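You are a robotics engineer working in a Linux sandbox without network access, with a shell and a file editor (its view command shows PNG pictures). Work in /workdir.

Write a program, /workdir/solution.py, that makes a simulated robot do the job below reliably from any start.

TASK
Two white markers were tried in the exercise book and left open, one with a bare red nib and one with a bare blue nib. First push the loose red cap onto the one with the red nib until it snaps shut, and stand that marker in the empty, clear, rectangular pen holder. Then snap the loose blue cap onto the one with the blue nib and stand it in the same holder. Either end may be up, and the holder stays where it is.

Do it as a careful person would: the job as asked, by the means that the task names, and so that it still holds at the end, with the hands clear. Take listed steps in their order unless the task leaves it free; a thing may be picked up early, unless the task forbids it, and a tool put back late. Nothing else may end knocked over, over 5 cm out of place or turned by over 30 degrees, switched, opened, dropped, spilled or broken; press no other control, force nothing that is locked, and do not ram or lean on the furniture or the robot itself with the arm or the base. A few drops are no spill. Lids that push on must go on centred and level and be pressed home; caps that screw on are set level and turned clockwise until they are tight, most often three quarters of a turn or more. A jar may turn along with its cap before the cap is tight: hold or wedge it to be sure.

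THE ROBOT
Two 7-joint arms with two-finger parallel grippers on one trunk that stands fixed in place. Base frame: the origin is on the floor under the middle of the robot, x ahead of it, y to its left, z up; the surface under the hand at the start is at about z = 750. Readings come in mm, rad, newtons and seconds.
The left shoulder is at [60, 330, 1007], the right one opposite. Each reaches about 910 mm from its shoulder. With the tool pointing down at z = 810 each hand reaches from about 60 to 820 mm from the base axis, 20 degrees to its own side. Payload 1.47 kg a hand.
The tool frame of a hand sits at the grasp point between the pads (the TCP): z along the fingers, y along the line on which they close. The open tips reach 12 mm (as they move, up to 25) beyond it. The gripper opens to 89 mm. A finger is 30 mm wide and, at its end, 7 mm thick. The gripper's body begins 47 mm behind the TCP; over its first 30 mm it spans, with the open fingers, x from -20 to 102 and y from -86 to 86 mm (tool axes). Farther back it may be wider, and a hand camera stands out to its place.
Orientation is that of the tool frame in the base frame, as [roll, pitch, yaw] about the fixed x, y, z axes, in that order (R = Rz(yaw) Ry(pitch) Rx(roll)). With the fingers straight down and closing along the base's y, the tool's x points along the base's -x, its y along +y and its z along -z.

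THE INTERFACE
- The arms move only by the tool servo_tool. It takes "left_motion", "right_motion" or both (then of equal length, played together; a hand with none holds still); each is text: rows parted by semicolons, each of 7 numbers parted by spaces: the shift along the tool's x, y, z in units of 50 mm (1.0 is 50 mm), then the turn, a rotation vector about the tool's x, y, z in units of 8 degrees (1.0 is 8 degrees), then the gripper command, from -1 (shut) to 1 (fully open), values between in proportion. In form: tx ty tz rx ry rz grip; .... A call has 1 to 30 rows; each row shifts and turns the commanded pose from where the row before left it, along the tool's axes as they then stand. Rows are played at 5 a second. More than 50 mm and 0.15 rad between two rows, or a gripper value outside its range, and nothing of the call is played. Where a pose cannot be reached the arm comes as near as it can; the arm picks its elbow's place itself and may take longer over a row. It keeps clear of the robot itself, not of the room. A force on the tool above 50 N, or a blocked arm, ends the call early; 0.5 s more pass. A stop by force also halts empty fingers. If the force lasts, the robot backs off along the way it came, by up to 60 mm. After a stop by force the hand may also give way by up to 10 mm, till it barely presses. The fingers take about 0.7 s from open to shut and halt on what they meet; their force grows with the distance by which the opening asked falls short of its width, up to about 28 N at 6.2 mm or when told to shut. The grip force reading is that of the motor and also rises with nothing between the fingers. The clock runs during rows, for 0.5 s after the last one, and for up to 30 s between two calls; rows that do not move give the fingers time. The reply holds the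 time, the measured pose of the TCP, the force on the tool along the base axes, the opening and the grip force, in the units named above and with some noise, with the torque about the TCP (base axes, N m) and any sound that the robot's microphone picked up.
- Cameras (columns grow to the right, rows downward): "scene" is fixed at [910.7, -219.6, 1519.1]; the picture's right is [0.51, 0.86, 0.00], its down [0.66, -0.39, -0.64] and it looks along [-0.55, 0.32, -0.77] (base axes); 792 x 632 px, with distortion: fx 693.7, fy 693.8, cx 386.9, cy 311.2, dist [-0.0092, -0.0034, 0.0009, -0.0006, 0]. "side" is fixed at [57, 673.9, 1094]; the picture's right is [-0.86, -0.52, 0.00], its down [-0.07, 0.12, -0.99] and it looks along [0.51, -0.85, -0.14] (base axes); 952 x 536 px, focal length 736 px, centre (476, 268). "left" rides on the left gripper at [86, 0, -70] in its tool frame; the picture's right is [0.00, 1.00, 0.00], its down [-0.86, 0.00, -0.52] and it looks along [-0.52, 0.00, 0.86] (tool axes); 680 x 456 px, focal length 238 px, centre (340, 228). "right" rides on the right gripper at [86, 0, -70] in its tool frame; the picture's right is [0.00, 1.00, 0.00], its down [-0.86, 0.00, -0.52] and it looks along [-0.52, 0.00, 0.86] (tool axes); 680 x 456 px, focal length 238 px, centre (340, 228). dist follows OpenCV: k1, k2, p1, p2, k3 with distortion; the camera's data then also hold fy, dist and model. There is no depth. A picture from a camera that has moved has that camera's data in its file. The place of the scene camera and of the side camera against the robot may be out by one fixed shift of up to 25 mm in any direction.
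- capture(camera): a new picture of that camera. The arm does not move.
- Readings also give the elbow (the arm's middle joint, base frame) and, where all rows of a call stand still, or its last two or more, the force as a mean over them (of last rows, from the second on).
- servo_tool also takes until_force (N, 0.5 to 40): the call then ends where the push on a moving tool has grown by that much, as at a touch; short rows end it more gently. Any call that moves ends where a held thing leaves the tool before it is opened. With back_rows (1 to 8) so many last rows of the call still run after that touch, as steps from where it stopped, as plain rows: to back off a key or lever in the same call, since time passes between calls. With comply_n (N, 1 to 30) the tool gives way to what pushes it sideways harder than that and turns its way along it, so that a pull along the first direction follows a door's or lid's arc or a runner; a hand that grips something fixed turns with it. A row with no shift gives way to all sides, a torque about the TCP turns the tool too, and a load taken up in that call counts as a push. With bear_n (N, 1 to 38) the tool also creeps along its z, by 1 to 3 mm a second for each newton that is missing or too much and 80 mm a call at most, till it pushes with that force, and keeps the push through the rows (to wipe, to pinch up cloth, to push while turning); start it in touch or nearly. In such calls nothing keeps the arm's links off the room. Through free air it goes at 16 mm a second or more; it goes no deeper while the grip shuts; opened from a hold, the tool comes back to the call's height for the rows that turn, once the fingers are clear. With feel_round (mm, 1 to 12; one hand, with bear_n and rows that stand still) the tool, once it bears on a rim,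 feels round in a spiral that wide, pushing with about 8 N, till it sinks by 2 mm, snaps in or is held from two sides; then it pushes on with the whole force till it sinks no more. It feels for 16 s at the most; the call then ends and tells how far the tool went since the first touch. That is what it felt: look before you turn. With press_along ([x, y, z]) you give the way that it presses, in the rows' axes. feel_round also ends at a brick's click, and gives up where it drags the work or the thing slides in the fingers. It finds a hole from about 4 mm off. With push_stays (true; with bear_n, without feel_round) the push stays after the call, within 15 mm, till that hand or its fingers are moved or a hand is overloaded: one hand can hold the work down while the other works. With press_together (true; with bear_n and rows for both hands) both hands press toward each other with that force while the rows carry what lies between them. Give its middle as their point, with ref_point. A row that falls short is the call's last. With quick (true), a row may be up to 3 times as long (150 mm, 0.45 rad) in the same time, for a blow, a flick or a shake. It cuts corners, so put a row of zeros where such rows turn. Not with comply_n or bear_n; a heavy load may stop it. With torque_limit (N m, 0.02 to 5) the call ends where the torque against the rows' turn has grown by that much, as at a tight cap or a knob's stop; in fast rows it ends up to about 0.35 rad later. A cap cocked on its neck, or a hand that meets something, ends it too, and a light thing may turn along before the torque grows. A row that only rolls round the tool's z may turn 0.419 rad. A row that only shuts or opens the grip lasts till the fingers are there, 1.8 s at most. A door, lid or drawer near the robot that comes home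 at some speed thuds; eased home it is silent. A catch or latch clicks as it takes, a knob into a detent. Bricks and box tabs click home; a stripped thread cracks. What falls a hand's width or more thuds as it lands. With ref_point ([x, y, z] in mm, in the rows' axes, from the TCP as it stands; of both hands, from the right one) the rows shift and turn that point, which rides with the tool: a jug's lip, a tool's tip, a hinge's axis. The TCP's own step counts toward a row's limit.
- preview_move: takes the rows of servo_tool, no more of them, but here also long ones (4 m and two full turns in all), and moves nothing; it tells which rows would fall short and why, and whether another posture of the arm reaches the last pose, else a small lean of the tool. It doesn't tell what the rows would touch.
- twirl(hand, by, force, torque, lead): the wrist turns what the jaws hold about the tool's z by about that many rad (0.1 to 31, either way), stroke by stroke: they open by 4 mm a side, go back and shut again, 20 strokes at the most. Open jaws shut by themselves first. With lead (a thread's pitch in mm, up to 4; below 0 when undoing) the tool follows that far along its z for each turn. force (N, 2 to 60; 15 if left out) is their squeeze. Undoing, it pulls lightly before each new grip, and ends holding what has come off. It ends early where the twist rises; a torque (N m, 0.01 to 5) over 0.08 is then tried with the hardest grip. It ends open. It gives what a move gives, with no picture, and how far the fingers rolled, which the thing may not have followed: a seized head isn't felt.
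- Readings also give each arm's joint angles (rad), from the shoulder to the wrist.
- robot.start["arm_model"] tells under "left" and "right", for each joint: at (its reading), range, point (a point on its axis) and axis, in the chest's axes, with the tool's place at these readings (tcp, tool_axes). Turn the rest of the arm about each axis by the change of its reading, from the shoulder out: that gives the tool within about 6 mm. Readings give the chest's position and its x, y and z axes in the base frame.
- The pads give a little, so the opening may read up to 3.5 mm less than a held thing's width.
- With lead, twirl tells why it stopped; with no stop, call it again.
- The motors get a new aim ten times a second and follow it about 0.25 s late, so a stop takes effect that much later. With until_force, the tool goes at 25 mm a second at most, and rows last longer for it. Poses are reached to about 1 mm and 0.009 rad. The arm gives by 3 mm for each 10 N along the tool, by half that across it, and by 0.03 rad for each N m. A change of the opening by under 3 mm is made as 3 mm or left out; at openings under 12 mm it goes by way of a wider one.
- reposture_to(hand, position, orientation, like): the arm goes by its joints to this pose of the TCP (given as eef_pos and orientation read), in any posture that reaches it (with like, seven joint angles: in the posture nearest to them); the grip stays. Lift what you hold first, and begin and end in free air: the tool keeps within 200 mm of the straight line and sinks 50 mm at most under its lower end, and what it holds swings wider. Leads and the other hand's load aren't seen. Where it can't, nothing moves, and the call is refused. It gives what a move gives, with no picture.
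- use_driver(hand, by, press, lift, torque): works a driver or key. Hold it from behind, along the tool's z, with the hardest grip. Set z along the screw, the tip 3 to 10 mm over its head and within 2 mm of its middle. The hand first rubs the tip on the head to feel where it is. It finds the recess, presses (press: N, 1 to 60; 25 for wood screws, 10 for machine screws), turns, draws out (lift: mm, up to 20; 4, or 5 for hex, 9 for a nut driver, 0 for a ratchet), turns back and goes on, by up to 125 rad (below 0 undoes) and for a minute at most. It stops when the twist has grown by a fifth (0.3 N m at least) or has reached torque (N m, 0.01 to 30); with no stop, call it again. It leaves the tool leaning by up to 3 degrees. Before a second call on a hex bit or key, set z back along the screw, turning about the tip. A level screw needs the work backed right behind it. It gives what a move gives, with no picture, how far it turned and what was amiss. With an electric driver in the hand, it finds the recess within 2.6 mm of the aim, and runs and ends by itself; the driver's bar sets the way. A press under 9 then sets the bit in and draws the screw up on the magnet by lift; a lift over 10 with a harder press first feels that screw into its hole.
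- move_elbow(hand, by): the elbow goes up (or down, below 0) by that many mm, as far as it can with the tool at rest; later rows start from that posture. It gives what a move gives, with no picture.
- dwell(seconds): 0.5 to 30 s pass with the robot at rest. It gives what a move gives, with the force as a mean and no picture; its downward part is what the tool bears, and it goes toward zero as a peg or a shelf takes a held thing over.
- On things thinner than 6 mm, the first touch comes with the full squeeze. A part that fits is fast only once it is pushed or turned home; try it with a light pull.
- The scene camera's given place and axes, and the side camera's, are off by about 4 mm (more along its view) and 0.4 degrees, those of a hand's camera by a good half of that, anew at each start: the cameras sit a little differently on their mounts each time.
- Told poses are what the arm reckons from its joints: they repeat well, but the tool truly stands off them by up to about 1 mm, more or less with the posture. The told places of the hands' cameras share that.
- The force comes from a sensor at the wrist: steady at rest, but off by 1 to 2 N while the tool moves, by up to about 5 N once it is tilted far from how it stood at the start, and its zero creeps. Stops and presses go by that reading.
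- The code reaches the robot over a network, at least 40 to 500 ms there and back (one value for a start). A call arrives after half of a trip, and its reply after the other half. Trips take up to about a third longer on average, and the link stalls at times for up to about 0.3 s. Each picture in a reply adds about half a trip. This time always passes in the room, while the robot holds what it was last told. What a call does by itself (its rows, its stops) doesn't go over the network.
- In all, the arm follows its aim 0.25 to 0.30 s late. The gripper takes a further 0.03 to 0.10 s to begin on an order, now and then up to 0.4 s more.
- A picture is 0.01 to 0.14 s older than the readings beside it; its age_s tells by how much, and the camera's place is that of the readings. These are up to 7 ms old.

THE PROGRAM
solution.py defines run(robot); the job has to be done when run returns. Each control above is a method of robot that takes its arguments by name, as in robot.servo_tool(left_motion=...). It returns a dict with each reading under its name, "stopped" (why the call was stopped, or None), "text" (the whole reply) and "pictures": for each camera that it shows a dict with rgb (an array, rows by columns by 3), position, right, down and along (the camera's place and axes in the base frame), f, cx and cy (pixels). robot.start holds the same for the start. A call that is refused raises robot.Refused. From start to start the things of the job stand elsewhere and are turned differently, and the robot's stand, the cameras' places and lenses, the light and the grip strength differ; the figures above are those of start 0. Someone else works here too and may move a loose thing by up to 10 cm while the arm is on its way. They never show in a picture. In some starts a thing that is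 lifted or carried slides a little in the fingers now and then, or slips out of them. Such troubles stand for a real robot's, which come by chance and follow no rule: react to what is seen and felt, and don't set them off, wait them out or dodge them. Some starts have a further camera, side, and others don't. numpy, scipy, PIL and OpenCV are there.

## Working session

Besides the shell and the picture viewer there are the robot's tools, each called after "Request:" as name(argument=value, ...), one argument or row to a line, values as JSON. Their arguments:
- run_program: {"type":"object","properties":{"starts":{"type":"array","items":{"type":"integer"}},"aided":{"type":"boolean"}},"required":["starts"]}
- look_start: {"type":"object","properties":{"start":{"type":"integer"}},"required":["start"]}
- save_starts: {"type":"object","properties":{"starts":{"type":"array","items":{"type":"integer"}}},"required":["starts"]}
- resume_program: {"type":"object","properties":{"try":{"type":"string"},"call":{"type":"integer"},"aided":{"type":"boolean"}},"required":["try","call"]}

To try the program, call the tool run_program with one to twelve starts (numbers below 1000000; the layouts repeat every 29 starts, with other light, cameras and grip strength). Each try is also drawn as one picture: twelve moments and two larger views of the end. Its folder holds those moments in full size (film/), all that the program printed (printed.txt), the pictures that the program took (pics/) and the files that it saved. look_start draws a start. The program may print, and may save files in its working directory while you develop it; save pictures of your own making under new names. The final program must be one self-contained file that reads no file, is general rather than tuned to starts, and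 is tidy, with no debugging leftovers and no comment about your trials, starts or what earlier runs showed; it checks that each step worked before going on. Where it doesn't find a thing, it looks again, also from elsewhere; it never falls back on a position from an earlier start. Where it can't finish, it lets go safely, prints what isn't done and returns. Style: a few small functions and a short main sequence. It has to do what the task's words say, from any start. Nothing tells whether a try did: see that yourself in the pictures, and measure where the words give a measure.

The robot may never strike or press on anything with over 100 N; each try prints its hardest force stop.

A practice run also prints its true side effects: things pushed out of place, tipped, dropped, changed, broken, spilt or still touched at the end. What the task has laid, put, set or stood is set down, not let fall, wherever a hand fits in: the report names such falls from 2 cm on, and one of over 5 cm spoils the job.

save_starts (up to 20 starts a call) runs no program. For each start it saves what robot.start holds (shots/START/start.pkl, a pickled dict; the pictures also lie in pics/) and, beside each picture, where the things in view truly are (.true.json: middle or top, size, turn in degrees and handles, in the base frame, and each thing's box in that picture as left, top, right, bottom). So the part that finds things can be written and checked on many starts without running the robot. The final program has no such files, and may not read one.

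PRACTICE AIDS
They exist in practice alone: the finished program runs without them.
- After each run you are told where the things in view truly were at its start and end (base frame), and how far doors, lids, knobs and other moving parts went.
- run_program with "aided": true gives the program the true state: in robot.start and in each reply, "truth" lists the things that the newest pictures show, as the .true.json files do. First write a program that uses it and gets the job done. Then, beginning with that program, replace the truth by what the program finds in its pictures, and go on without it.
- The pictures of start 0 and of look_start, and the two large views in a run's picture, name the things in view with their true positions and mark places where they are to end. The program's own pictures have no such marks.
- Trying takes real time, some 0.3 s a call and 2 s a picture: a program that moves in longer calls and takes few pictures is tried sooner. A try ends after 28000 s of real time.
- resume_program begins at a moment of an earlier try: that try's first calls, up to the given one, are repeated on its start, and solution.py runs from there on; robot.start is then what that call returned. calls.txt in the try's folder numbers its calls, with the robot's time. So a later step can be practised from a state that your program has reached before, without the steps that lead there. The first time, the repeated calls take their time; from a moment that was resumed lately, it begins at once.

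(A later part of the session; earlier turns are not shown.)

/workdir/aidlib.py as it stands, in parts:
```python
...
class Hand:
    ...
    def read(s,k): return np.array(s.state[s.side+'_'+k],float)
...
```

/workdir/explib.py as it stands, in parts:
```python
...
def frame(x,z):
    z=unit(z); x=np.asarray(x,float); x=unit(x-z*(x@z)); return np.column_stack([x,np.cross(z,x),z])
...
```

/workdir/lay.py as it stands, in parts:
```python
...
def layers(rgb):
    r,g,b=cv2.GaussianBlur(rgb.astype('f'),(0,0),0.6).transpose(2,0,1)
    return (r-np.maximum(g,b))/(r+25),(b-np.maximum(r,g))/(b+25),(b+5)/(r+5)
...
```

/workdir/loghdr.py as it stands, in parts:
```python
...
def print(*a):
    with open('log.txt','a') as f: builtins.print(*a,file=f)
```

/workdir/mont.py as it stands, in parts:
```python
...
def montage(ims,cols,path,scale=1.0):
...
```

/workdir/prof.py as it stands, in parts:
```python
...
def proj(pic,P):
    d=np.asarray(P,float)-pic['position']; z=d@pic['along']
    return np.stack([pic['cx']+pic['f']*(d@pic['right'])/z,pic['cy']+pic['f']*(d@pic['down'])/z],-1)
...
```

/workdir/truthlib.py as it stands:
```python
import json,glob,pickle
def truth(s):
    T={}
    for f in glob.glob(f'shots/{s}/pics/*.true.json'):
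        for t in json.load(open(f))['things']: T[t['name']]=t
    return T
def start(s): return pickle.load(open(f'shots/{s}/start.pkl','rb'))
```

View /workdir/v/a.png

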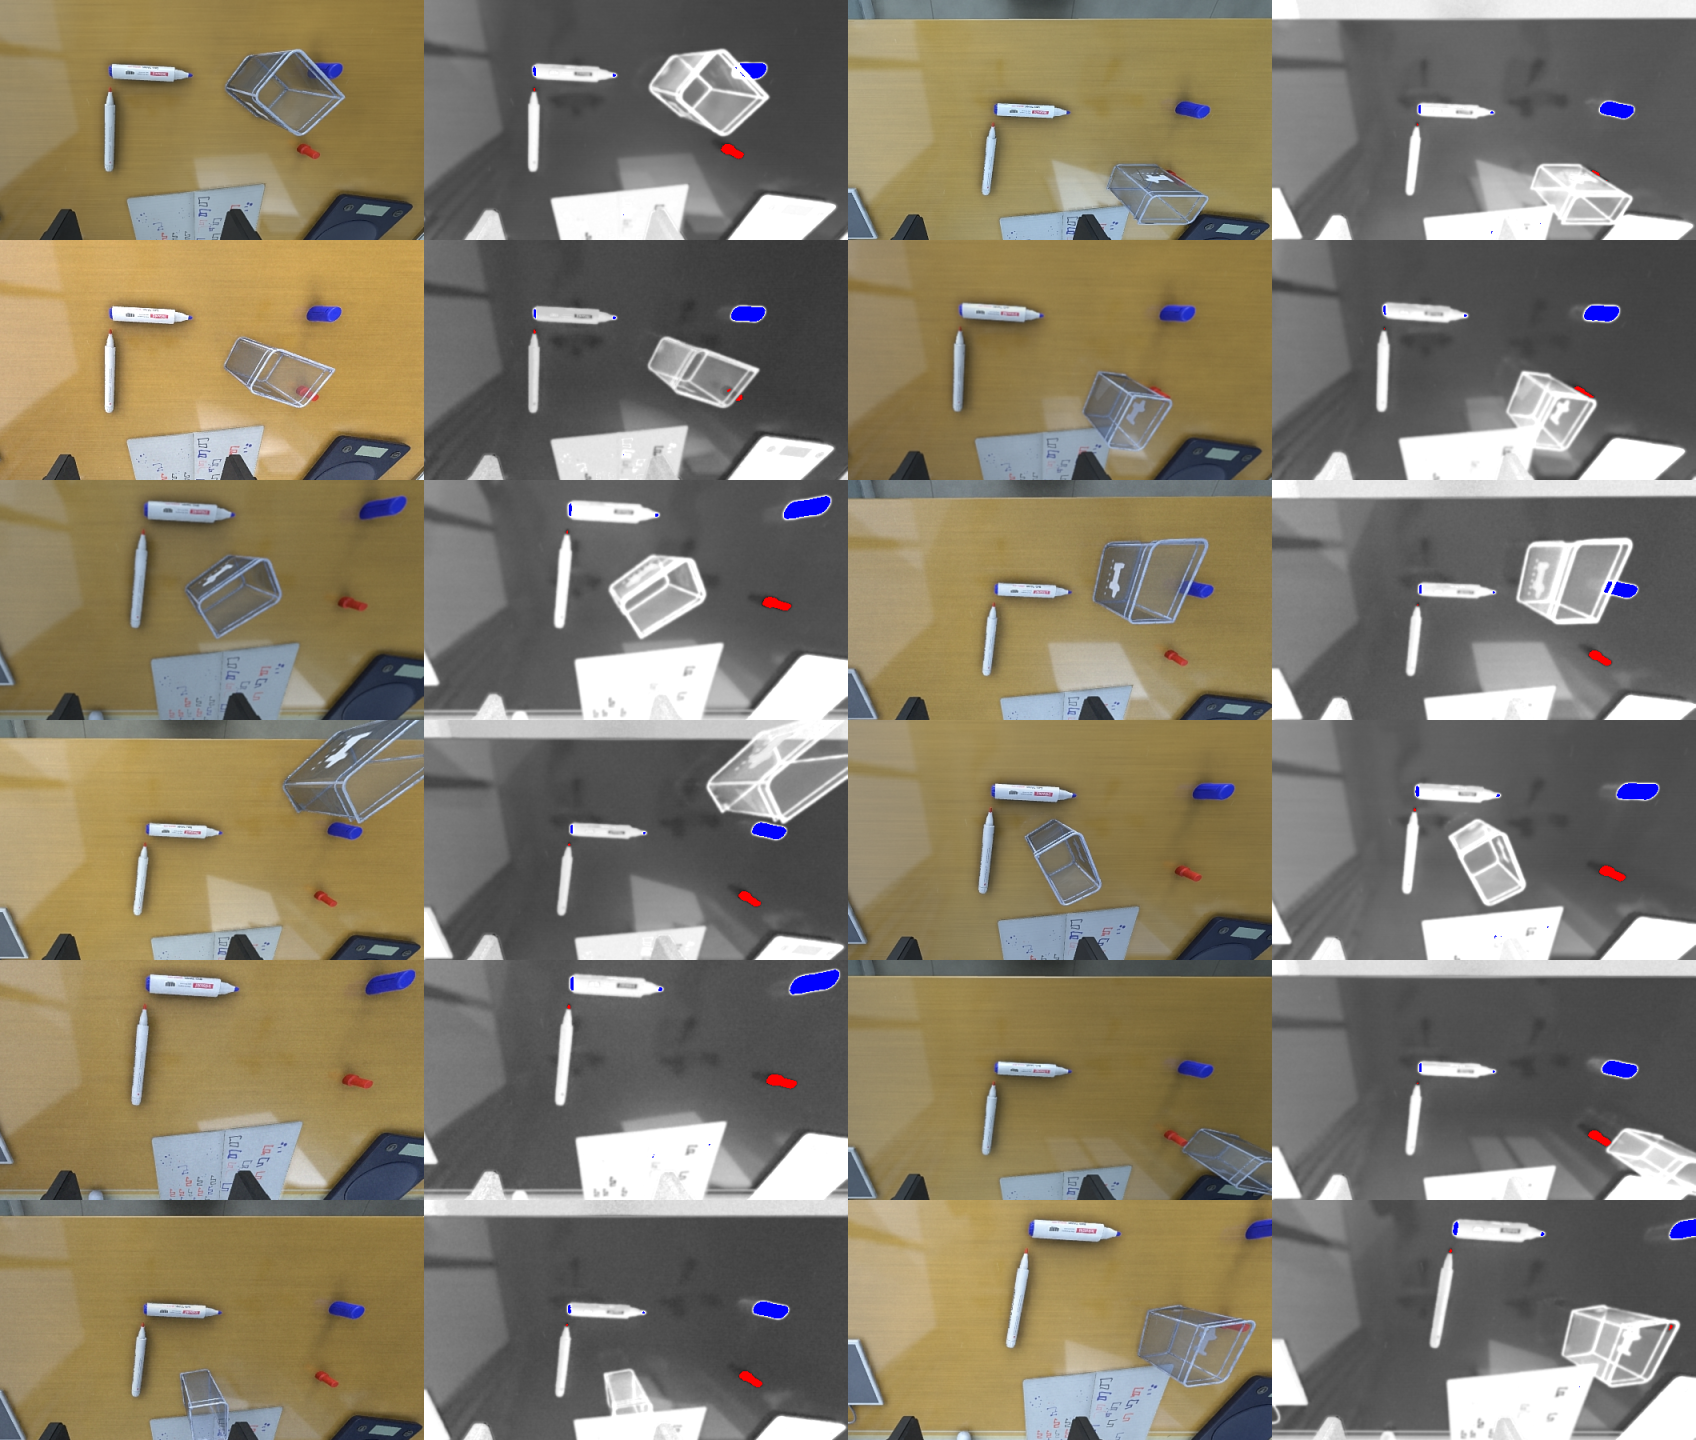

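```bash
mkdir -p /workdir/src; cd /workdir/src; cat > p0_head.py <<'E'
"""Snap the loose caps onto two markers and stand the markers in the pen holder.

The right hand stands a marker nib up on the desk.  The left hand sets the cap
on it, presses it home and carries the marker by its cap into the holder.
Lengths are in mm, angles in degrees, places in the robot's base frame.
"""
import itertools
from collections import namedtuple

import cv2
import numpy as np
from scipy.spatial.transform import Rotation

DESK = 750.0
UP = np.array([0.0, 0.0, 1.0])
HOLDER_HALF = np.array([42.0, 27.5])
HOLDER_RIM = DESK + 102

# Outlines are (distance along the axis, radius) pairs; a marker is measured
# from its nib's tip, a cap from its mouth.  "seat" is how deep the nib goes in.
Pen = namedtuple("Pen", "colour length radius seat cap_length nib body cap")
PENS = (
    Pen("red", 141, 8, 24, 36, ((0, 1), (3, 2), (7, 2)),
        ((7, 2.3), (19, 5.5), (24, 5.5), (24, 8), (134, 8), (141, 6)),
        ((0, 8), (12, 8), (14, 5.8), (36, 5.6))),
    Pen("blue", 120, 9, 26, 39, ((0, 1), (3, 2), (7, 2.2)),
        ((7, 2.5), (20, 6.2), (26, 6.2), (26, 9), (115, 9)),
        ((0, 9.2), (37, 8.6), (39, 7))),
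)
Rod = namedtuple("Rod", "end axis")
Holder = namedtuple("Holder", "centre yaw")


class Trouble(Exception):
    """A step did not work out."""


def unit(vector):
    return vector / np.linalg.norm(vector)


def heading(angle):
    return np.array([np.cos(np.radians(angle)), np.sin(np.radians(angle)), 0.0])


def azimuth(vector):
    return np.degrees(np.arctan2(vector[1], vector[0]))


def wrap(angle):
    return (angle + 180) % 360 - 180


def at_height(point, z):
    return np.array([point[0], point[1], z], float)


E
cat > p1_see.py <<'E'
# ---------------------------------------------------------------- seeing

def ramp(values, low, high):
    return np.clip((values - low) / (high - low), 0, 1)


class View:
    """A picture split into layers: red, blue, pale (not wood) and thin pale lines."""

    def __init__(self, picture):
        self.eye = np.array(picture["position"], float)
        self.axes = np.array([picture[key] for key in ("right", "down", "along")], float)
        self.f, self.centre = picture["f"], np.array([picture["cx"], picture["cy"]])
        r, g, b = cv2.GaussianBlur(picture["rgb"].astype("float32"), (0, 0), 0.6).transpose(2, 0, 1)
        pale = ramp((b + 5) / (r + 5), 0.4, 1.2)
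        lines = cv2.morphologyEx(pale, cv2.MORPH_TOPHAT, np.ones((9, 9)))
        self.layers = {"red": ramp((r - np.maximum(g, b)) / (r + 25), 0.22, 0.52),
                       "blue": ramp((b - np.maximum(r, g)) / (b + 25), 0.2, 0.5),
                       "pale": ramp(pale, 0.1, 0.75), "lines": ramp(lines, 0.03, 0.3)}
        self.lit = np.maximum(np.maximum(r, g), b) > 60

    def pixels(self, points):
        seen = (points - self.eye) @ self.axes.T
        return self.centre + self.f * seen[..., :2] / np.maximum(seen[..., 2:], 1)

    def on_level(self, pixel, z):
        ray = np.append((pixel - self.centre) / self.f, 1) @ self.axes
        return self.eye + ray * (z - self.eye[2]) / min(ray[2], -1e-3)

    def blobs(self, colour, level):
        """The middles (pixels) and areas of the patches of a colour."""
        mask = (self.layers[colour] > level).astype("uint8")
        _, _, stats, middles = cv2.connectedComponentsWithStats(mask)
        return zip(middles[1:], stats[1:, cv2.CC_STAT_AREA])

    def contrast(self, layer, outline, rod):
        """How much more of a layer lies inside a round thing's outline than just around it."""
        across = unit(np.cross(rod.axis, [0.3, 0.2, 1.0]))
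        turns = np.linspace(0, 2 * np.pi, 16, endpoint=False)[:, None]
        circle = np.cos(turns) * across + np.sin(turns) * np.cross(rod.axis, across)
        rings = self.pixels(np.array([rod.end + s * rod.axis + r * circle for s, r in outline]))
        low = np.maximum(rings.min((0, 1)).astype(int) - 4, 0)
        high = np.minimum(rings.max((0, 1)).astype(int) + 6, self.lit.shape[::-1])
        if min(high - low) < 9 or np.abs(rings).max() > 3000:
            return 0.0
        window = np.s_[low[1]:high[1], low[0]:high[0]]
        fine = np.zeros((high - low)[::-1] * 3, "uint8")
        corners = np.round((rings - low) * 3 + 1).astype("int32")
        for pair in zip(corners, corners[1:]):
            cv2.fillConvexPoly(fine, cv2.convexHull(np.vstack(pair)), 255)
        inside = cv2.resize(fine, high - low, interpolation=cv2.INTER_AREA) / np.float32(255)
        around = cv2.dilate(inside, np.ones((7, 7))) - inside
        values, lit = self.layers[layer][window], self.lit[window]
        means = [(values * lit * part).sum() / max((lit * part).sum(), 0.5 * part.sum(), 1)
                 for part in (inside, around)]
        return means[0] - means[1]


def climb(score, start, steps):
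    """Hill-climb with ever finer steps; gives the best score and its parameters."""
    best, place = score(np.array(start, float)), np.array(start, float)
    for scale in (1, 0.5, 0.25, 0.125):
        for _ in range(12):
            trials = [place + sign * scale * step for step in np.diag(steps) for sign in (1, -1)]
            scores = [score(trial) for trial in trials]
            if max(scores) <= best:
                break
            best, place = max(scores), trials[np.argmax(scores)]
    return best, place


def in_reach(point):
    return 250 < point[0] < 800 and abs(point[1]) < 550


def fit_lying(view, parts, middle, offset):
    """Fit a lying thing, given the point on its axis that is `offset` from its end."""
    def rod(p):
        return Rod(at_height(p, middle[2]) - offset * heading(p[2]), heading(p[2]))

    def score(p):
        return sum(share * view.contrast(layer, outline, rod(p)) for share, layer, outline in parts)

    start = max(([*middle[:2], angle] for angle in range(0, 360, 6)), key=score)
    best, place = climb(score, start, [2, 2, 2])
    return best, rod(place)


def see_markers(view, pen, capped):
    """Scored guesses at the lying marker; the rod runs from the nib's tip to the rear."""
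    if capped:
        cap = [(pen.seat - s, r) for s, r in pen.cap]
        parts = ((0.6, "pale", pen.body[3:]), (0.4, pen.colour, cap))
        offset, sizes = pen.seat - pen.cap_length / 2, (150, 1500)
    else:
        parts = ((0.8, "pale", pen.body), (0.2, pen.colour, pen.nib))
        offset, sizes = 3.5, (3, 90)
    for middle in patches(view, pen.colour, DESK + pen.radius, sizes):
        yield fit_lying(view, parts, middle, offset)


def see_caps(view, pen):
    """Scored guesses at the loose cap, standing or lying; the rod runs from mouth to top."""
    for middle in patches(view, pen.colour, DESK + pen.cap_length / 2, (100, 1500)):
        best, place = climb(lambda p: view.contrast(pen.colour, pen.cap, Rod(at_height(p, DESK), UP)),
                            middle[:2], [2, 2])
        yield best, Rod(at_height(place, DESK), UP)
        middle = view.on_level(view.pixels(middle), DESK + pen.radius)
        yield fit_lying(view, ((1, pen.colour, pen.cap),), middle, pen.cap_length / 2)


def patches(view, colour, z, sizes):
    """Where patches of a colour with an area (mm^2) within `sizes` lie, if at height z."""
    for pixel, area in view.blobs(colour, 0.3):
        point = view.on_level(pixel, z)
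        depth = (point - view.eye) @ view.axes[2]
        area = area * depth ** 3 / view.f ** 2 / np.linalg.norm(point - view.eye)
        if in_reach(point) and sizes[0] < area < sizes[1]:
            yield point


def holder_edges(yaw):
    """Points along the holder's twelve edges, about its middle."""
    corners = [heading(yaw) * a * (HOLDER_HALF[0] - 1.5) + heading(yaw + 90) * b * (HOLDER_HALF[1] - 1.5)
               for a, b in ((1, 1), (1, -1), (-1, -1), (-1, 1))]
    foot, rim = UP * (DESK + 2), UP * (HOLDER_RIM - 1)
    edges = [(a + level, b + level) for a, b in zip(corners, np.roll(corners, 1, 0)) for level in (foot, rim, rim)]
    edges += [(a + foot, a + rim) for a in corners]
    return np.vstack([np.linspace(a, b, 7)[1:-1] for a, b in edges])


def see_holder(view):
    """The best match of the holder's edges to the thin pale lines, with its score."""
    def match(lines, places, yaw):
        pixels = view.pixels(places[:, None] + holder_edges(yaw)).astype("float32")
        return cv2.remap(lines, pixels, None, cv2.INTER_LINEAR).mean(1)

    lines = view.layers["lines"]
    soft = cv2.GaussianBlur(lines, (0, 0), 2) - cv2.GaussianBlur(lines, (0, 0), 8)
    grid = np.mgrid[250:800:5, -400:500:5, 0:1].reshape(3, -1).T.astype(float)
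    grid = grid[(np.abs(view.pixels(grid + UP * 800) - view.centre) < view.centre).all(1)]
    guesses = []
    for yaw in range(0, 180, 10):
        start = [*grid[match(soft, grid, yaw).argmax(), :2], yaw]
        guesses.append(climb(lambda p: match(soft + lines, at_height(p, 0)[None], p[2])[0], start, [3, 3, 4]))
    best, place = max(guesses, key=lambda guess: guess[0])
    return best, Holder(at_height(place, DESK), place[2])


E
cd ..; cat > ev.py <<'E'
import pickle,glob,time,sys
exec(open('src/p0_head.py').read()+open('src/p1_see.py').read())
np.set_printoptions(precision=1,suppress=True,linewidth=200)
N={'red':'red whiteboard marker','blue':'blue big-tank marker'}; YAW={'red':171.5,'blue':86}
S=(1,2,3,4,5,6,7,13,16,17,18,19)
def load(s,n):
    try: return pickle.load(open(f'runs/010_start{s}/{n}.pkl','rb'))
    except FileNotFoundError: return None
def top(g): return sorted(g,key=lambda x:-x[0])
if __name__=='__main__':
  if 'h' in sys.argv[1]:
    for s in S:
        o=f'{s:2d}'
        for n in ('s_r','s_l','red_hc','red_hh','blue_hh','blue_end'):
            D=load(s,n)
            if not D: continue
            t=time.time(); sc,h=see_holder(View(D['pic'])); T=D['T']['pen holder']
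            o+=' | %.2f %4.0f %4.0f %3.0f'%(sc,*(h.centre-T['centre'])[:2],wrap(2*(h.yaw-T['yaw']))/2)
        print(o,'%.1fs'%(time.time()-t))
  if 'm' in sys.argv[1]:
    for s in S:
      for p in PENS:
        o=f'{s:2d} {p.colour:4s}'
        for n in ('s_r',p.colour+'_hm',p.colour+'_lm'):
            D=load(s,n)
            if not D: continue
            t=time.time(); g=top(see_markers(View(D['pic']),p,False)); T=D['T'][N[p.colour]]
            if not g: o+=' | none'; continue
            sc,r=g[0]; o+=' | %.2f (%.2f n%2d) %4.1f %4.1f %4.1f'%(sc,g[1][0] if len(g)>1 else 0,len(g),*(r.end+r.axis*p.length/2-T['centre'])[:2],wrap(azimuth(-r.axis)-YAW[p.colour]))
        print(o,'%.1fs'%(time.time()-t))
  if 'c' in sys.argv[1]:
    for s in S:
      for p in PENS:
        o=f'{s:2d} {p.colour:4s}'
        for n in ('s_l',p.colour+'_hc',p.colour+'_lc'):
            D=load(s,n)
            if not D: continue
            t=time.time(); g=top(see_caps(View(D['pic']),p)); T=D['T'][N[p.colour]+' cap']
            if not g: o+=' | none'; continue
            sc,r=g[0]; o+=' | %.2f (%.2f n%2d) %4.1f %4.1f %d'%(sc,g[1][0] if len(g)>1 else 0,len(g),*(r.end-T['centre'])[:2],r.axis[2])
        print(o,'%.1fs'%(time.time()-t))
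E
python ev.py hmc
```

```text
 1 | 1.00    0   -5   0 | 0.83   -1    3  -0 | 0.55    0    7   0 | 0.94    1    2   0 | 0.90    0    3   3 | 0.82   -1    1   0 1.3s
 2 | 1.00   -2   -4  -2 | 0.98    2   -0   0 | 0.68    2    2   1 | 1.22   -0    1  -2 | 1.06   -0    1  -0 | 0.61   -0    1  -0 1.1s
 3 | 0.68   -2   -0   0 | 0.27   -4    6   0 | 0.57    3   -5   0 | 1.06    5   -4  -0 1.4s
 4 | 1.15    0   -5   2 | 1.00   -1    1  -0 | 0.94   -2    1  -0 | 1.14   -3   -1  -2 | 1.02   -3   -2  -4 | 0.80   -3   -1  -1 1.6s
 5 | 0.76   -2   -0  -0 | 0.63   -1   -0  -0 | 0.94   -3    0  -0 | 1.10   -2    1  -4 | 1.01   -2    1  -4 | 1.15   -3    2   0 1.6s
 6 | 1.04   -1   -2  -0 | 0.88   -0    6   1 | 0.70    1    5  -2 | 1.12   -0    2  -2 | 1.09   -0    2  -2 | 0.94    0    0   0 1.5s
 7 | 1.06   -2    2   0 | 0.92   -4   -1  -2 | 0.32    4    1   0 | 0.91    3    2   1 | 0.86    3    2  -0 | 0.68    4    1   0 1.4s
13 | 0.80   -0    1   0 | 0.88   -2    2  -1 | 0.31    8    7   1 | 0.86    3    4   3 | 0.81    3    5  -1 | 0.63    3    3   0 1.2s
16 | 1.14   -2   -1  -2 | 0.71   -2    1   2 | 0.61    0    3  -0 | 0.93   -0    3  -2 | 1.00    0    4   0 | 1.18   -1    2   1 1.4s
17 | 0.41  446 -177  68 | 0.30  451  301 -84 | 0.14   12    8  20 | 0.61    3    3   2 | 0.51    3    2   2 | 0.27   13   12  90 0.9s
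18 | 0.41    1   -0   1 | 0.42   -2    3   0 | 0.99   -2   -5   0 | 1.07   -2   -4  -2 | 1.00   -2   -4  -2 | 0.78   -2   -3  -1 1.6s
19 | 0.32    0   -2  -2 | 0.80    0   -3  -0 | 0.45    2   -1   0 1.5s
 1 red  | 0.64 (0.34 n 3)  0.6 -2.9  1.0 | 0.64 (0.00 n 1) -0.4 -2.6  1.0 | 0.68 (0.17 n 3) -0.8 -2.6  1.0 0.2s
 1 blue | 0.54 (0.53 n 6)  0.9 -1.7  1.2 | 0.49 (0.00 n 1) -4.4 -0.5  1.0 | 0.48 (0.00 n 1) -4.1 -0.2  1.0 0.1s
 2 red  | 0.69 (0.00 n 1) -3.2  0.9  0.5 | 0.70 (0.26 n 3) -2.7  0.5  1.0 | 0.72 (0.15 n 3) -2.6  0.2  1.0 0.2s
 2 blue | 0.62 (0.54 n 6) -1.9 -2.7  1.5 | 0.56 (0.37 n 2) -0.4  3.4  1.2 | 0.57 (0.00 n 1) -0.1  3.2  1.5 0.1s
 3 red  | 0.56 (0.00 n 1) -0.8  1.0  1.2 | 0.60 (0.00 n 1) -0.2  1.5  1.5 | 0.60 (0.13 n 3) -1.0  1.6  1.5 0.2s
 3 blue | 0.50 (0.49 n 4) -0.7  1.4  1.2 | 0.50 (0.32 n 3)  0.3  0.8  1.2 | 0.48 (0.00 n 1) -0.3  1.1  1.2 0.1s
 4 red  | 0.76 (0.24 n 3) -0.1 -1.2  1.0 | 0.78 (0.19 n 4)  0.3 -2.0  1.0 | 0.77 (0.19 n 4) -0.2 -1.8  1.0 0.2s
 4 blue | 0.66 (0.56 n 4)  0.6 -3.8  1.0 | 0.62 (0.00 n 1) -2.1 -2.1  1.0 | 0.60 (0.00 n 1) -1.9 -1.2  1.0 0.1s
 5 red  | 0.59 (0.00 n 1) -4.8  1.7  0.5 | 0.61 (0.00 n 1) -3.1  0.7  0.2 | 0.62 (0.16 n 3) -2.8  0.4  0.5 0.2s
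 5 blue | 0.53 (0.52 n 2) 50.7 -64.7 86.0 | 0.50 (0.00 n 1) -0.9  1.9  0.8 | 0.46 (0.00 n 1) -0.8  1.7  1.0 0.1s
 6 red  | 0.55 (0.00 n 1)  0.3  1.5  1.0 | 0.57 (0.00 n 1)  0.1  0.9  1.0 | 0.58 (0.00 n 1) -1.2  1.4  1.5 0.1s
 6 blue | 0.52 (0.43 n 2) 56.5 -65.0 86.0 | 0.47 (0.00 n 1) -0.5 -0.4  1.5 | 0.46 (0.00 n 1) -0.5  0.1  1.2 0.1s
 7 red  | 0.56 (0.00 n 1) -1.8  1.1  1.5 | 0.59 (0.00 n 1) -1.2  0.9  1.0 | 0.60 (0.17 n 3) -0.4  0.7  1.0 0.2s
 7 blue | 0.51 (0.48 n 3) 54.1 -65.7 85.5 | 0.46 (0.28 n 2)  1.6  0.2  1.0 | 0.51 (0.00 n 1)  2.2 -0.5  1.5 0.1s
13 red  | 0.68 (0.00 n 1) -2.9  2.1  1.0 | 0.72 (0.28 n 3) -0.7  2.1  1.0 | 0.74 (0.18 n 3) -1.2  1.1  0.8 0.2s
13 blue | 0.58 (0.55 n 3) -1.3  2.8  1.0 | 0.55 (0.00 n 1) -0.5  1.6  1.2 | 0.55 (0.00 n 1) -0.3  2.2  1.2 0.1s
16 red  | 0.54 (0.00 n 1) -3.8 -1.5  1.0 | 0.54 (0.00 n 1) -3.4 -1.6  0.5 | 0.53 (0.18 n 3) -1.5 -1.3  0.5 0.2s
16 blue | 0.51 (0.47 n 7) 52.2 -68.2 85.0 | 0.45 (0.28 n 3) -3.4  2.2  0.2 | 0.44 (0.28 n 2) -2.7  2.2  0.2 0.1s
17 red  | 0.65 (0.00 n 1) -3.8  0.8  0.5 | 0.65 (0.00 n 1) -2.5  2.2  1.0 | 0.69 (0.17 n 3) -3.2  2.3  1.0 0.2s
17 blue | 0.54 (0.51 n 9) 47.7 -64.9 85.8 | 0.53 (0.34 n 3)  2.2  4.5  1.0 | 0.55 (0.00 n 1)  2.4  3.4  1.0 0.1s
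18 red  | 0.56 (0.00 n 1) -3.2  0.9  0.5 | 0.56 (0.00 n 1) -2.9  1.1  0.5 | 0.57 (0.18 n 3) -1.9  0.8  0.5 0.2s
18 blue | 0.52 (0.50 n 4) 52.5 -65.3 85.2 | 0.49 (0.34 n 2)  1.3  0.4  1.0 | 0.47 (0.00 n 1)  0.9  0.2  0.2 0.1s
19 red  | 0.61 (0.00 n 1)  0.1 -2.4  0.5 | 0.61 (0.17 n 3) -1.7 -1.0  1.0 | 0.57 (0.20 n 3)  0.1 -1.6  0.5 0.2s
19 blue | 0.55 (0.54 n 3) 54.3 -68.8 85.8 0.1s
 1 red  | 0.81 (0.51 n 2) -0.9 -0.9 1 | 0.84 (0.58 n 2)  1.9  2.0 1 | 0.74 (0.66 n 2)  0.4  6.8 1 0.0s
 1 blue | 0.88 (0.44 n 2)  3.4  1.3 1 | 0.87 (0.59 n 2)  1.0  2.4 1 | 0.82 (0.75 n 2)  2.2  4.9 1 0.0s
 2 red  | 0.85 (0.65 n 2)  1.5 -1.3 1 | 0.86 (0.61 n 2)  0.4  1.1 1 | 0.87 (0.73 n 2)  0.6  1.1 1 0.0s
 2 blue | 0.90 (0.58 n 2)  2.2  0.0 1 | 0.89 (0.60 n 2)  0.3  1.8 1 | 0.88 (0.65 n 2) -0.6  1.0 1 0.0s
 3 red  | 0.69 (0.56 n 2) -3.4  5.0 1 | 0.75 (0.52 n 2)  3.1 -4.8 1 | 0.71 (0.68 n 2)  4.7 10.9 0 0.0s
 3 blue | 0.89 (0.50 n 2) -2.5  5.3 1 | 0.53 (0.35 n 2)  2.4 -3.8 1 | 0.87 (0.62 n 2) -5.0  4.8 1 0.0s
 4 red  | 0.86 (0.65 n 2) -0.3 -0.6 1 | 0.86 (0.62 n 2) -2.4 -0.2 1 | 0.87 (0.66 n 2) -0.0  0.3 1 0.0s
 4 blue | 0.91 (0.57 n 2)  0.7  1.5 1 | 0.90 (0.60 n 2) -2.7  0.3 1 | 0.92 (0.74 n 2) -1.5  0.5 1 0.0s
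 5 red  | 0.86 (0.66 n 2) -1.2 -0.3 1 | 0.87 (0.62 n 2) -2.1  0.9 1 | 0.82 (0.70 n 2) -1.2 -0.3 1 0.0s
 5 blue | 0.92 (0.57 n 2) -1.1  1.6 1 | 0.91 (0.61 n 2) -2.2  1.8 1 | 0.92 (0.80 n 2) -2.8  1.0 1 0.0s
 6 red  | 0.83 (0.52 n 2) -0.2  2.1 1 | 0.86 (0.61 n 2)  0.2  1.0 1 | 0.87 (0.74 n 2)  2.1  2.0 1 0.0s
 6 blue | 0.89 (0.49 n 2)  1.6  3.6 1 | 0.89 (0.60 n 2)  0.2  1.4 1 | 0.88 (0.78 n 2)  1.6  2.9 1 0.0s
 7 red  | 0.81 (0.67 n 2) -5.3 -1.7 1 | 0.84 (0.59 n 2)  2.5  0.8 1 | 0.87 (0.75 n 2)  2.3  1.7 1 0.0s
 7 blue | 0.88 (0.49 n 2) -4.5 -0.8 1 | 0.90 (0.60 n 2)  2.4  1.4 1 | 0.92 (0.78 n 2)  2.1  2.1 1 0.0s
13 red  | 0.83 (0.68 n 2) -7.5 -0.1 1 | 0.85 (0.59 n 2)  3.2  4.1 1 | 0.87 (0.74 n 2)  3.5  5.6 1 0.0s
13 blue | 0.88 (0.49 n 2) -4.3  0.9 1 | 0.89 (0.59 n 2)  2.9  4.6 1 | 0.88 (0.77 n 2)  3.0  6.4 1 0.0s
16 red  | 0.81 (0.59 n 2) -1.5 -1.1 1 | 0.82 (0.57 n 2)  0.4  2.0 1 | 0.84 (0.70 n 2)  1.1  2.3 1 0.0s
16 blue | 0.89 (0.45 n 2) -0.2  0.6 1 | 0.90 (0.60 n 2)  1.0  2.5 1 | 0.91 (0.79 n 2)  0.5  3.0 1 0.0s
17 red  | 0.81 (0.51 n 2) -0.5 -2.8 1 | 0.82 (0.59 n 2)  2.0  2.0 1 | 0.85 (0.74 n 2)  2.2  2.3 1 0.0s
17 blue | 0.88 (0.49 n 2)  1.0 -1.6 1 | 0.88 (0.61 n 2)  2.1  2.4 1 | 0.88 (0.78 n 2)  2.1  3.1 1 0.0s
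18 red  | 0.82 (0.68 n 2) -1.5  2.7 1 | 0.82 (0.59 n 2) -1.7 -3.5 1 | 0.85 (0.72 n 2) -3.5 -0.5 1 0.0s
18 blue | 0.89 (0.50 n 2)  0.5  3.7 1 | 0.89 (0.61 n 2) -1.9 -2.3 1 | 0.87 (0.78 n 2)  0.8 -2.0 1 0.0s
19 red  | 0.84 (0.70 n 2) -0.2 -1.0 1 | 0.85 (0.61 n 2)  2.8 -0.1 1 | 0.85 (0.73 n 2)  1.8  0.1 1 0.0s
19 blue | 0.90 (0.52 n 2) -0.4 -0.1 1 0.0s
```

```bash
cd /workdir; cat > cal.py <<'E'
from ev import *
from truthlib import start
def tips(pictures):
    dark=np.max([cv2.blur(p['rgb'].max(2),(3,3)) for p in pictures],0)<85
    _,lab,st,_=cv2.connectedComponentsWithStats(cv2.morphologyEx(dark.astype('uint8'),cv2.MORPH_OPEN,np.ones((3,3))))
    out=[]
    for side in (-1,1):
        u0=int(340+side*150); k=np.bincount(lab[330:380,u0-40:u0+40][dark[330:380,u0-40:u0+40]]).argmax()
        v,u=np.nonzero(lab==k); m=(u-340)*side>0; v,u=v[m],u[m]; top=v.min(); near=v<top+8
        out.append((u[near].max() if side<0 else u[near].min(),top))
    return np.array(out,float)
def shift(pictures):
    t=tips(pictures); p=pictures[0]; depth=p['f']*88.8/(t[1,0]-t[0,0])
    return np.array([0,18.7,106.8])-np.append((t.mean(0)-[340,228])*depth/p['f'],depth),t
if __name__=='__main__':
    A=[]
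    for s in S:
        st=start(s); o=f'{s:2d}'
        for h in ('right','left'):
            d,t=shift([st['pictures'][h],load(s,'s_'+h[0])['pic']]); A.append(d); o+=f' | {st[h+"_opening"]} {t.ravel()} {d}'
        print(o)
    print(np.mean(A,0),np.std(A,0))
    from mont import *
    ims=[]
    for s in (1,4,6,13):
        for h in ('right','left'):
            P=[start(s)['pictures'][h],load(s,'s_'+h[0])['pic']]; im=np.max([p['rgb'] for p in P],0).copy()
            for u,v in tips(P): im[int(v),int(u)]=(255,0,0)
            ims.append(im[240:340,190:490])
    montage(ims,2,'v/a.png',2.2)
E
python cal.py
```

```text
 1 | 88.9 [237. 271. 430. 272.] [ 3.  -1.3 -2.5] | 88.9 [246. 263. 429. 263.] [ 1.2  1.7 -8.4]
 2 | 88.7 [244. 262. 433. 262.] [ 0.7  2.7 -4.8] | 88.7 [241. 272. 434. 272.] [ 1.2 -1.5 -2.5]
 3 | 88.8 [243. 269. 438. 269.] [-0.2  0.  -1.4] | 88.8 [251. 268. 450. 268.] [-4.7  0.9  0.8]
 4 | 88.8 [242. 269. 433. 269.] [ 1.2 -0.4 -3.6] | 88.8 [244. 270. 436. 271.] [ 0. -1. -3.]
 5 | 88.7 [244. 264. 438. 265.] [-0.5  2.  -1.9] | 88.7 [240. 274. 438. 276.] [ 0.4 -2.4  0.3]
 6 | 88.8 [248. 266. 436. 267.] [-0.9  0.5 -5.4] | 88.8 [245. 267. 435. 268.] [ 0.   0.2 -4.2]
 7 | 88.9 [244. 272. 445. 271.] [-2.  -0.5  1.9] | 88.9 [240. 267. 440. 266.] [0.  1.6 1.3]
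13 | 88.8 [243. 268. 439. 269.] [-0.5  0.4 -0.8] | 88.8 [240. 263. 433. 263.] [ 1.6  2.6 -2.5]
16 | 88.7 [236. 271. 438. 272.] [ 1.3 -0.4  2.4] | 88.7 [240. 268. 435. 268.] [ 1.1  0.5 -1.4]
17 | 88.7 [244. 263. 444. 264.] [-1.8  2.9  1.3] | 88.7 [239. 269. 432. 268.] [ 2.1  0.1 -2.5]
18 | 88.9 [244. 268. 444. 269.] [-1.8  0.7  1.3] | 88.9 [251. 270. 441. 269.] [-2.8 -0.7 -4.2]
19 | 88.8 [232. 278. 439. 278.] [ 1.9 -2.7  4.9] | 88.8 [241. 272. 441. 272.] [-0.4 -0.8  1.3]
[ 0.   0.2 -1.4] [1.7 1.5 2.9]
```

View /workdir/v/a.png

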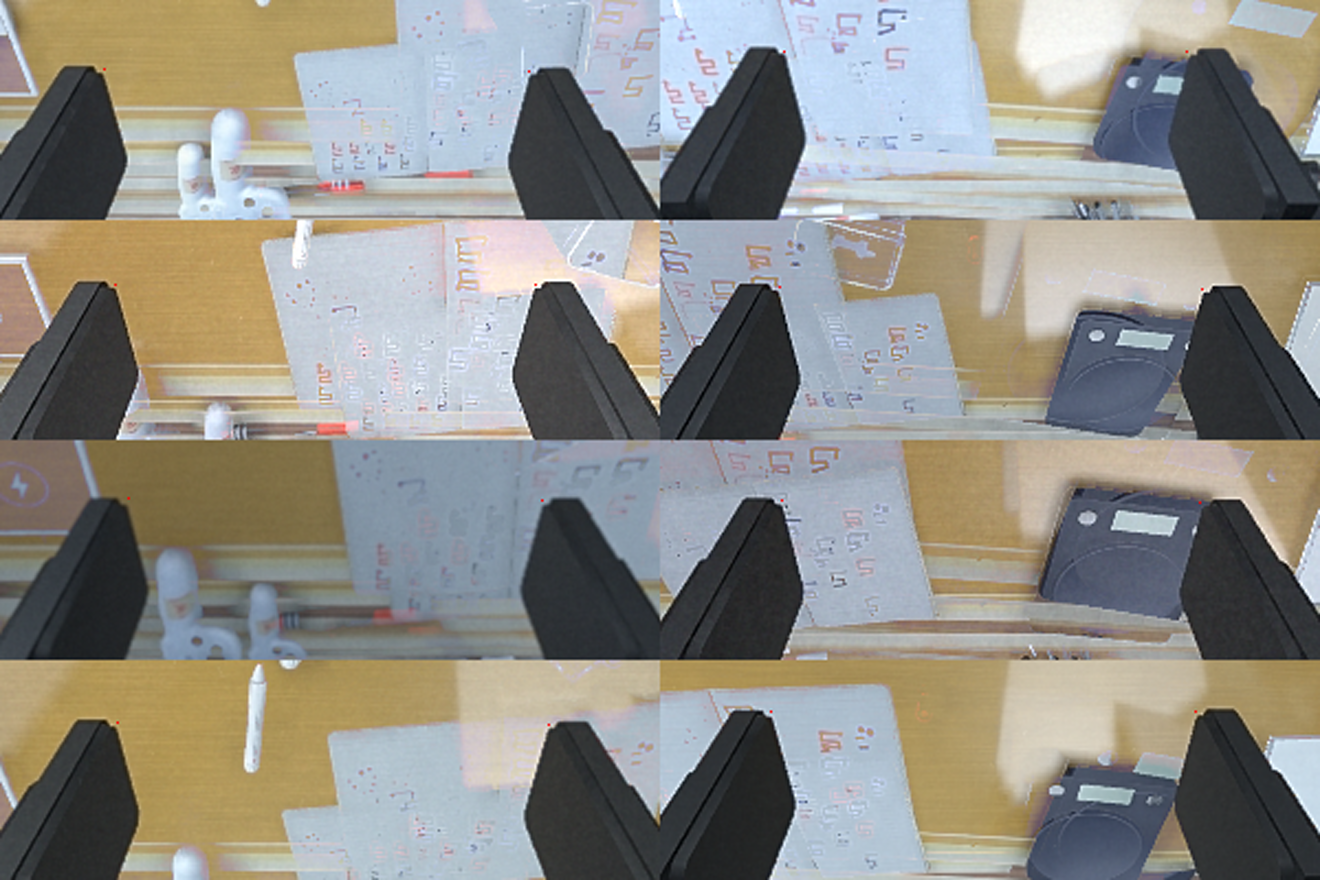

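```bash
cd /workdir; python - <<'E'
import re
s=open('src/p1_see.py').read()
s=s.replace('''    def __init__(self, picture):
        self.eye = np.array(picture["position"], float)
        self.axes = np.array([picture[key] for key in ("right", "down", "along")], float)
''','''    def __init__(self, picture, shift=(0, 0, 0)):
        self.axes = np.array([picture[key] for key in ("right", "down", "along")], float)
        self.eye = picture["position"] + np.dot(shift, self.axes)
''')
s=s.replace('''        self.lit = np.maximum(np.maximum(r, g), b) > 60
''','''        self.lit = (np.maximum(r, b) > 70) | (self.layers["red"] + self.layers["blue"] > 0.2)
''')
s=s.replace('''def in_reach(point):''','''def camera_shift(pictures, tcp, rotation):
    """How far a hand camera sits off its given place, going by the tips of the open fingers.

    tcp and rotation are the hand's pose in the first picture; all show the fingers wide open.
    """
    edges = [((x, 44.4, 12), (0, -0.6, 0)) for x in range(-12, 13, 4)]
    edges += [((15, y, 12), (0.4, 0, 0.4)) for y in range(46, 51)]
    edges = np.vstack([edges, np.multiply(edges, (1, -1, 1))])
    view = View(pictures[0])
    bright = sum(np.log(cv2.blur(p["rgb"][..., 0].astype("float32"), (2, 2)) * 0 + p["rgb"][..., 0] + 20) for p in pictures)
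    shifts = np.mgrid[-7:7:0.5, -7:7:0.5, -11:11:0.6].reshape(3, -1).T
    step = 0
    for sign in (1, -1):
        points = tcp + (edges[:, 0] + sign * edges[:, 1]) @ rotation.T - (shifts @ view.axes)[:, None]
        step += sign * cv2.remap(bright, view.pixels(points).astype("float32"), None, cv2.INTER_LINEAR).sum(1)
    return shifts[step > step.max() - 0.02 * np.ptp(step)].mean(0)


def in_reach(point):''')
s=s.replace('''        return sum(share * view.contrast(layer, outline, rod(p)) for share, layer, outline in parts)
''','''        return match(view, parts, rod(p))
''')
s=s.replace('''def fit_lying(''','''def match(view, parts, rod):
    """How well all the parts of a thing show at this place, from 0 to 1."""
    return np.prod([max(view.contrast(layer, outline, rod), 0.01) ** share for share, layer, outline in parts])


def fit_lying(''')
s=s.replace("def match(lines, places, yaw)","def along(lines, places, yaw)").replace("grid[match(soft","grid[along(soft").replace("lambda p: match(soft","lambda p: along(soft")
open('src/p1_see.py','w').write(s)
s=open('ev.py').read()
s=s.replace("def top(g)","""from truthlib import start
CAL={}
def V(s,D,h):
    if (s,h) not in CAL:
        st=start(s); CAL[s,h]=camera_shift([st['pictures'][h],load(s,'s_'+h[0])['pic']],np.array(st[h+'_eef_pos']),Rotation.from_euler('xyz',st[h+'_orientation']).as_matrix())
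    return View(D['pic'],CAL[s,h])
def top(g)""")
s=s.replace("see_holder(View(D['pic']))","see_holder(V(s,D,'right' if n=='s_r' else 'left'))").replace("see_markers(View(D['pic'])","see_markers(V(s,D,'right')").replace("see_caps(View(D['pic'])","see_caps(V(s,D,'left')")
s+="  print(np.mean(list(CAL.values()),0),np.std(list(CAL.values()),0))\n"
open('ev.py','w').write(s)
E
python ev.py mc
```

```text
 1 red  | 0.63 (0.33 n 3) -0.3  0.1  1.0 | 0.64 (0.00 n 1) -0.5  0.2  1.0 | 0.66 (0.16 n 3) -1.4 -0.0  1.0 0.2s
 1 blue | 0.53 (0.53 n 6) 55.2 -66.5 85.0 | 0.48 (0.00 n 1) -1.9  0.1  1.0 | 0.46 (0.00 n 1) -1.8  0.4  0.5 0.1s
 2 red  | 0.67 (0.00 n 1) -0.3  0.6  1.0 | 0.68 (0.14 n 3) -0.9  0.5  1.0 | 0.70 (0.16 n 3)  0.3  0.4  1.0 0.2s
 2 blue | 0.58 (0.55 n 6) -0.6  0.8  2.0 | 0.53 (0.32 n 3) -0.3  1.9  1.0 | 0.54 (0.00 n 1) -0.1  1.6  1.2 0.1s
 3 red  | 0.55 (0.00 n 1) -0.9 -0.1  1.0 | 0.60 (0.00 n 1) -0.4  0.5  1.5 | 0.60 (0.12 n 3) -0.7  0.4  1.2 0.2s
 3 blue | 0.50 (0.42 n 4) -0.8  0.5  1.2 | 0.48 (0.30 n 3) -0.6  1.0  1.2 | 0.45 (0.00 n 1) -1.3  1.5  1.2 0.1s
 4 red  | 0.74 (0.21 n 3) -2.2  0.3  1.0 | 0.78 (0.18 n 4) -1.3  0.3  1.0 | 0.76 (0.18 n 4) -0.8  0.3  1.0 0.2s
 4 blue | 0.64 (0.55 n 4) -1.6 -1.9  1.2 | 0.61 (0.12 n 2)  0.4  0.4  1.5 | 0.60 (0.00 n 1)  0.1 -0.2  1.0 0.1s
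 5 red  | 0.55 (0.00 n 1) -3.2  1.9  0.5 | 0.61 (0.00 n 1) -0.6  1.1  0.5 | 0.61 (0.14 n 3) -0.1  0.6  0.5 0.2s
 5 blue | 0.53 (0.51 n 2) 52.7 -64.4 86.0 | 0.49 (0.00 n 1) -0.3 -0.4  1.0 | 0.43 (0.00 n 1) -0.7 -0.8  0.8 0.1s
 6 red  | 0.51 (0.00 n 1) -0.4 -0.2  0.5 | 0.55 (0.00 n 1) -0.8 -0.9  0.8 | 0.55 (0.00 n 1) -0.9 -0.5  1.0 0.1s
 6 blue | 0.52 (0.41 n 2) 55.7 -66.6 86.0 | 0.44 (0.00 n 1) -2.5 -0.3  1.0 | 0.40 (0.00 n 1) -2.3 -0.2  1.2 0.1s
 7 red  | 0.56 (0.00 n 1) -1.5 -0.1  1.2 | 0.60 (0.00 n 1) -0.5 -0.1  1.5 | 0.65 (0.14 n 3) -0.2 -0.5  1.2 0.2s
 7 blue | 0.50 (0.47 n 3) 54.7 -66.9 86.0 | 0.47 (0.25 n 2)  0.3 -0.9  1.2 | 0.54 (0.00 n 1)  0.6 -0.9  1.5 0.1s
13 red  | 0.66 (0.00 n 1) -1.2  1.1  1.0 | 0.72 (0.14 n 3)  0.5  0.9  1.0 | 0.74 (0.16 n 3)  0.1 -0.1  0.8 0.2s
13 blue | 0.55 (0.55 n 3)  0.1  1.8  1.0 | 0.55 (0.00 n 1) -1.6  0.1  1.2 | 0.54 (0.00 n 1) -1.4  0.9  1.2 0.1s
16 red  | 0.56 (0.00 n 1) -1.3 -0.4  1.0 | 0.57 (0.00 n 1) -1.0 -0.4  0.5 | 0.63 (0.17 n 3)  0.0  0.1  1.0 0.2s
16 blue | 0.52 (0.49 n 7) 55.0 -66.9 85.2 | 0.44 (0.27 n 3) -2.2  0.1  0.5 | 0.46 (0.31 n 2) -1.3  0.2  1.0 0.1s
17 red  | 0.65 (0.00 n 1) -1.0 -0.6  1.0 | 0.65 (0.00 n 1) -1.2  0.3  1.0 | 0.70 (0.14 n 3) -0.7  0.4  1.0 0.2s
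17 blue | 0.53 (0.52 n 9) 51.5 -66.4 85.8 | 0.53 (0.30 n 3)  0.5  1.8  1.0 | 0.54 (0.00 n 1)  0.7  1.6  1.0 0.1s
18 red  | 0.55 (0.00 n 1) -1.6 -0.2  0.8 | 0.58 (0.00 n 1) -0.7 -0.2  0.5 | 0.60 (0.16 n 3) -0.6 -0.4  0.5 0.2s
18 blue | 0.52 (0.50 n 4) 54.1 -66.5 85.2 | 0.49 (0.30 n 2) -0.4 -1.0  0.5 | 0.45 (0.00 n 1)  0.0 -0.5  0.5 0.1s
19 red  | 0.63 (0.00 n 1) -1.0 -1.0  1.0 | 0.68 (0.15 n 3) -1.9  0.5  1.0 | 0.72 (0.17 n 3) -1.2  0.8  1.0 0.2s
19 blue | 0.56 (0.55 n 3) -1.4 -1.3  1.5 0.1s
 1 red  | 0.82 (0.52 n 2) -1.3 -0.0 1 | 0.85 (0.59 n 2)  1.4  2.0 1 | 0.81 (0.69 n 2) -0.6  3.9 1 0.0s
 1 blue | 0.89 (0.47 n 2)  0.2  1.6 1 | 0.90 (0.60 n 2)  0.7  2.5 1 | 0.90 (0.78 n 2)  0.6  4.2 1 0.0s
 2 red  | 0.85 (0.65 n 2) -1.4 -0.9 1 | 0.86 (0.61 n 2)  2.9  0.6 1 | 0.88 (0.75 n 2)  2.6  1.6 1 0.0s
 2 blue | 0.90 (0.58 n 2) -0.4  0.2 1 | 0.89 (0.60 n 2)  2.8  1.3 1 | 0.88 (0.65 n 2) -0.1  2.9 1 0.0s
 3 red  | 0.69 (0.56 n 2) -2.1 -0.3 1 | 0.75 (0.51 n 2)  2.1  0.8 1 | 0.71 (0.67 n 2) -0.8  9.5 0 0.0s
 3 blue | 0.89 (0.50 n 2) -0.9  0.7 1 | 0.53 (0.35 n 2)  0.7  1.8 1 | 0.88 (0.64 n 2) -2.4 -0.2 1 0.0s
 4 red  | 0.86 (0.65 n 2) -0.6 -0.1 1 | 0.86 (0.62 n 2) -2.2 -1.2 1 | 0.87 (0.66 n 2)  0.6 -0.4 1 0.0s
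 4 blue | 0.91 (0.57 n 2)  0.4  2.2 1 | 0.90 (0.60 n 2) -2.0 -0.7 1 | 0.92 (0.73 n 2) -0.4  0.6 1 0.0s
 5 red  | 0.85 (0.65 n 2) -1.8 -0.2 1 | 0.87 (0.62 n 2) -1.5  1.4 1 | 0.81 (0.71 n 2) -1.7  1.0 1 0.0s
 5 blue | 0.92 (0.57 n 2) -0.7  1.9 1 | 0.91 (0.61 n 2) -1.6  2.1 1 | 0.92 (0.80 n 2) -1.5  2.1 1 0.0s
 6 red  | 0.83 (0.54 n 2) -0.0  0.5 1 | 0.86 (0.61 n 2) -0.2  2.5 1 | 0.88 (0.70 n 2) -0.0  2.6 1 0.0s
 6 blue | 0.90 (0.49 n 2)  1.1  1.8 1 | 0.89 (0.60 n 2) -0.6  3.1 1 | 0.91 (0.79 n 2) -0.3  3.3 1 0.0s
 7 red  | 0.81 (0.66 n 2) -2.4 -0.3 1 | 0.84 (0.59 n 2) -0.9 -0.2 1 | 0.87 (0.74 n 2)  0.4 -0.4 1 0.0s
 7 blue | 0.88 (0.49 n 2) -0.9  0.7 1 | 0.89 (0.61 n 2) -0.7  0.1 1 | 0.91 (0.78 n 2)  0.4  0.0 1 0.0s
13 red  | 0.84 (0.69 n 2) -4.5  0.1 1 | 0.86 (0.60 n 2)  0.9  3.8 1 | 0.89 (0.74 n 2)  0.9  3.7 1 0.0s
13 blue | 0.88 (0.49 n 2) -2.8  1.3 1 | 0.89 (0.59 n 2)  1.2  4.2 1 | 0.91 (0.78 n 2)  0.6  4.5 1 0.0s
16 red  | 0.81 (0.59 n 2) -1.1 -0.6 1 | 0.82 (0.58 n 2)  0.4  1.5 1 | 0.84 (0.70 n 2)  0.8  1.6 1 0.0s
16 blue | 0.89 (0.45 n 2) -0.4  1.1 1 | 0.90 (0.60 n 2)  0.3  2.0 1 | 0.92 (0.79 n 2)  0.4  2.3 1 0.0s
17 red  | 0.81 (0.51 n 2) -0.7 -0.2 1 | 0.82 (0.59 n 2)  1.9 -0.7 1 | 0.86 (0.74 n 2)  2.9 -0.1 1 0.0s
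17 blue | 0.88 (0.49 n 2)  0.3  0.8 1 | 0.88 (0.61 n 2)  2.3 -0.1 1 | 0.89 (0.79 n 2)  2.8  0.9 1 0.0s
18 red  | 0.82 (0.68 n 2) -2.2  0.5 1 | 0.83 (0.60 n 2) -0.6 -1.5 1 | 0.86 (0.72 n 2) -1.8 -1.7 1 0.0s
18 blue | 0.89 (0.51 n 2) -0.9  1.2 1 | 0.90 (0.62 n 2) -1.0 -0.6 1 | 0.90 (0.80 n 2)  0.7  0.1 1 0.0s
19 red  | 0.83 (0.69 n 2) -2.0 -2.1 1 | 0.85 (0.60 n 2)  3.6  0.7 1 | 0.84 (0.72 n 2)  3.2  1.9 1 0.0s
19 blue | 0.90 (0.51 n 2) -0.7 -0.8 1 0.0s
[-0.2  0.5 -0. ] [1.7 1.5 2.9]
```

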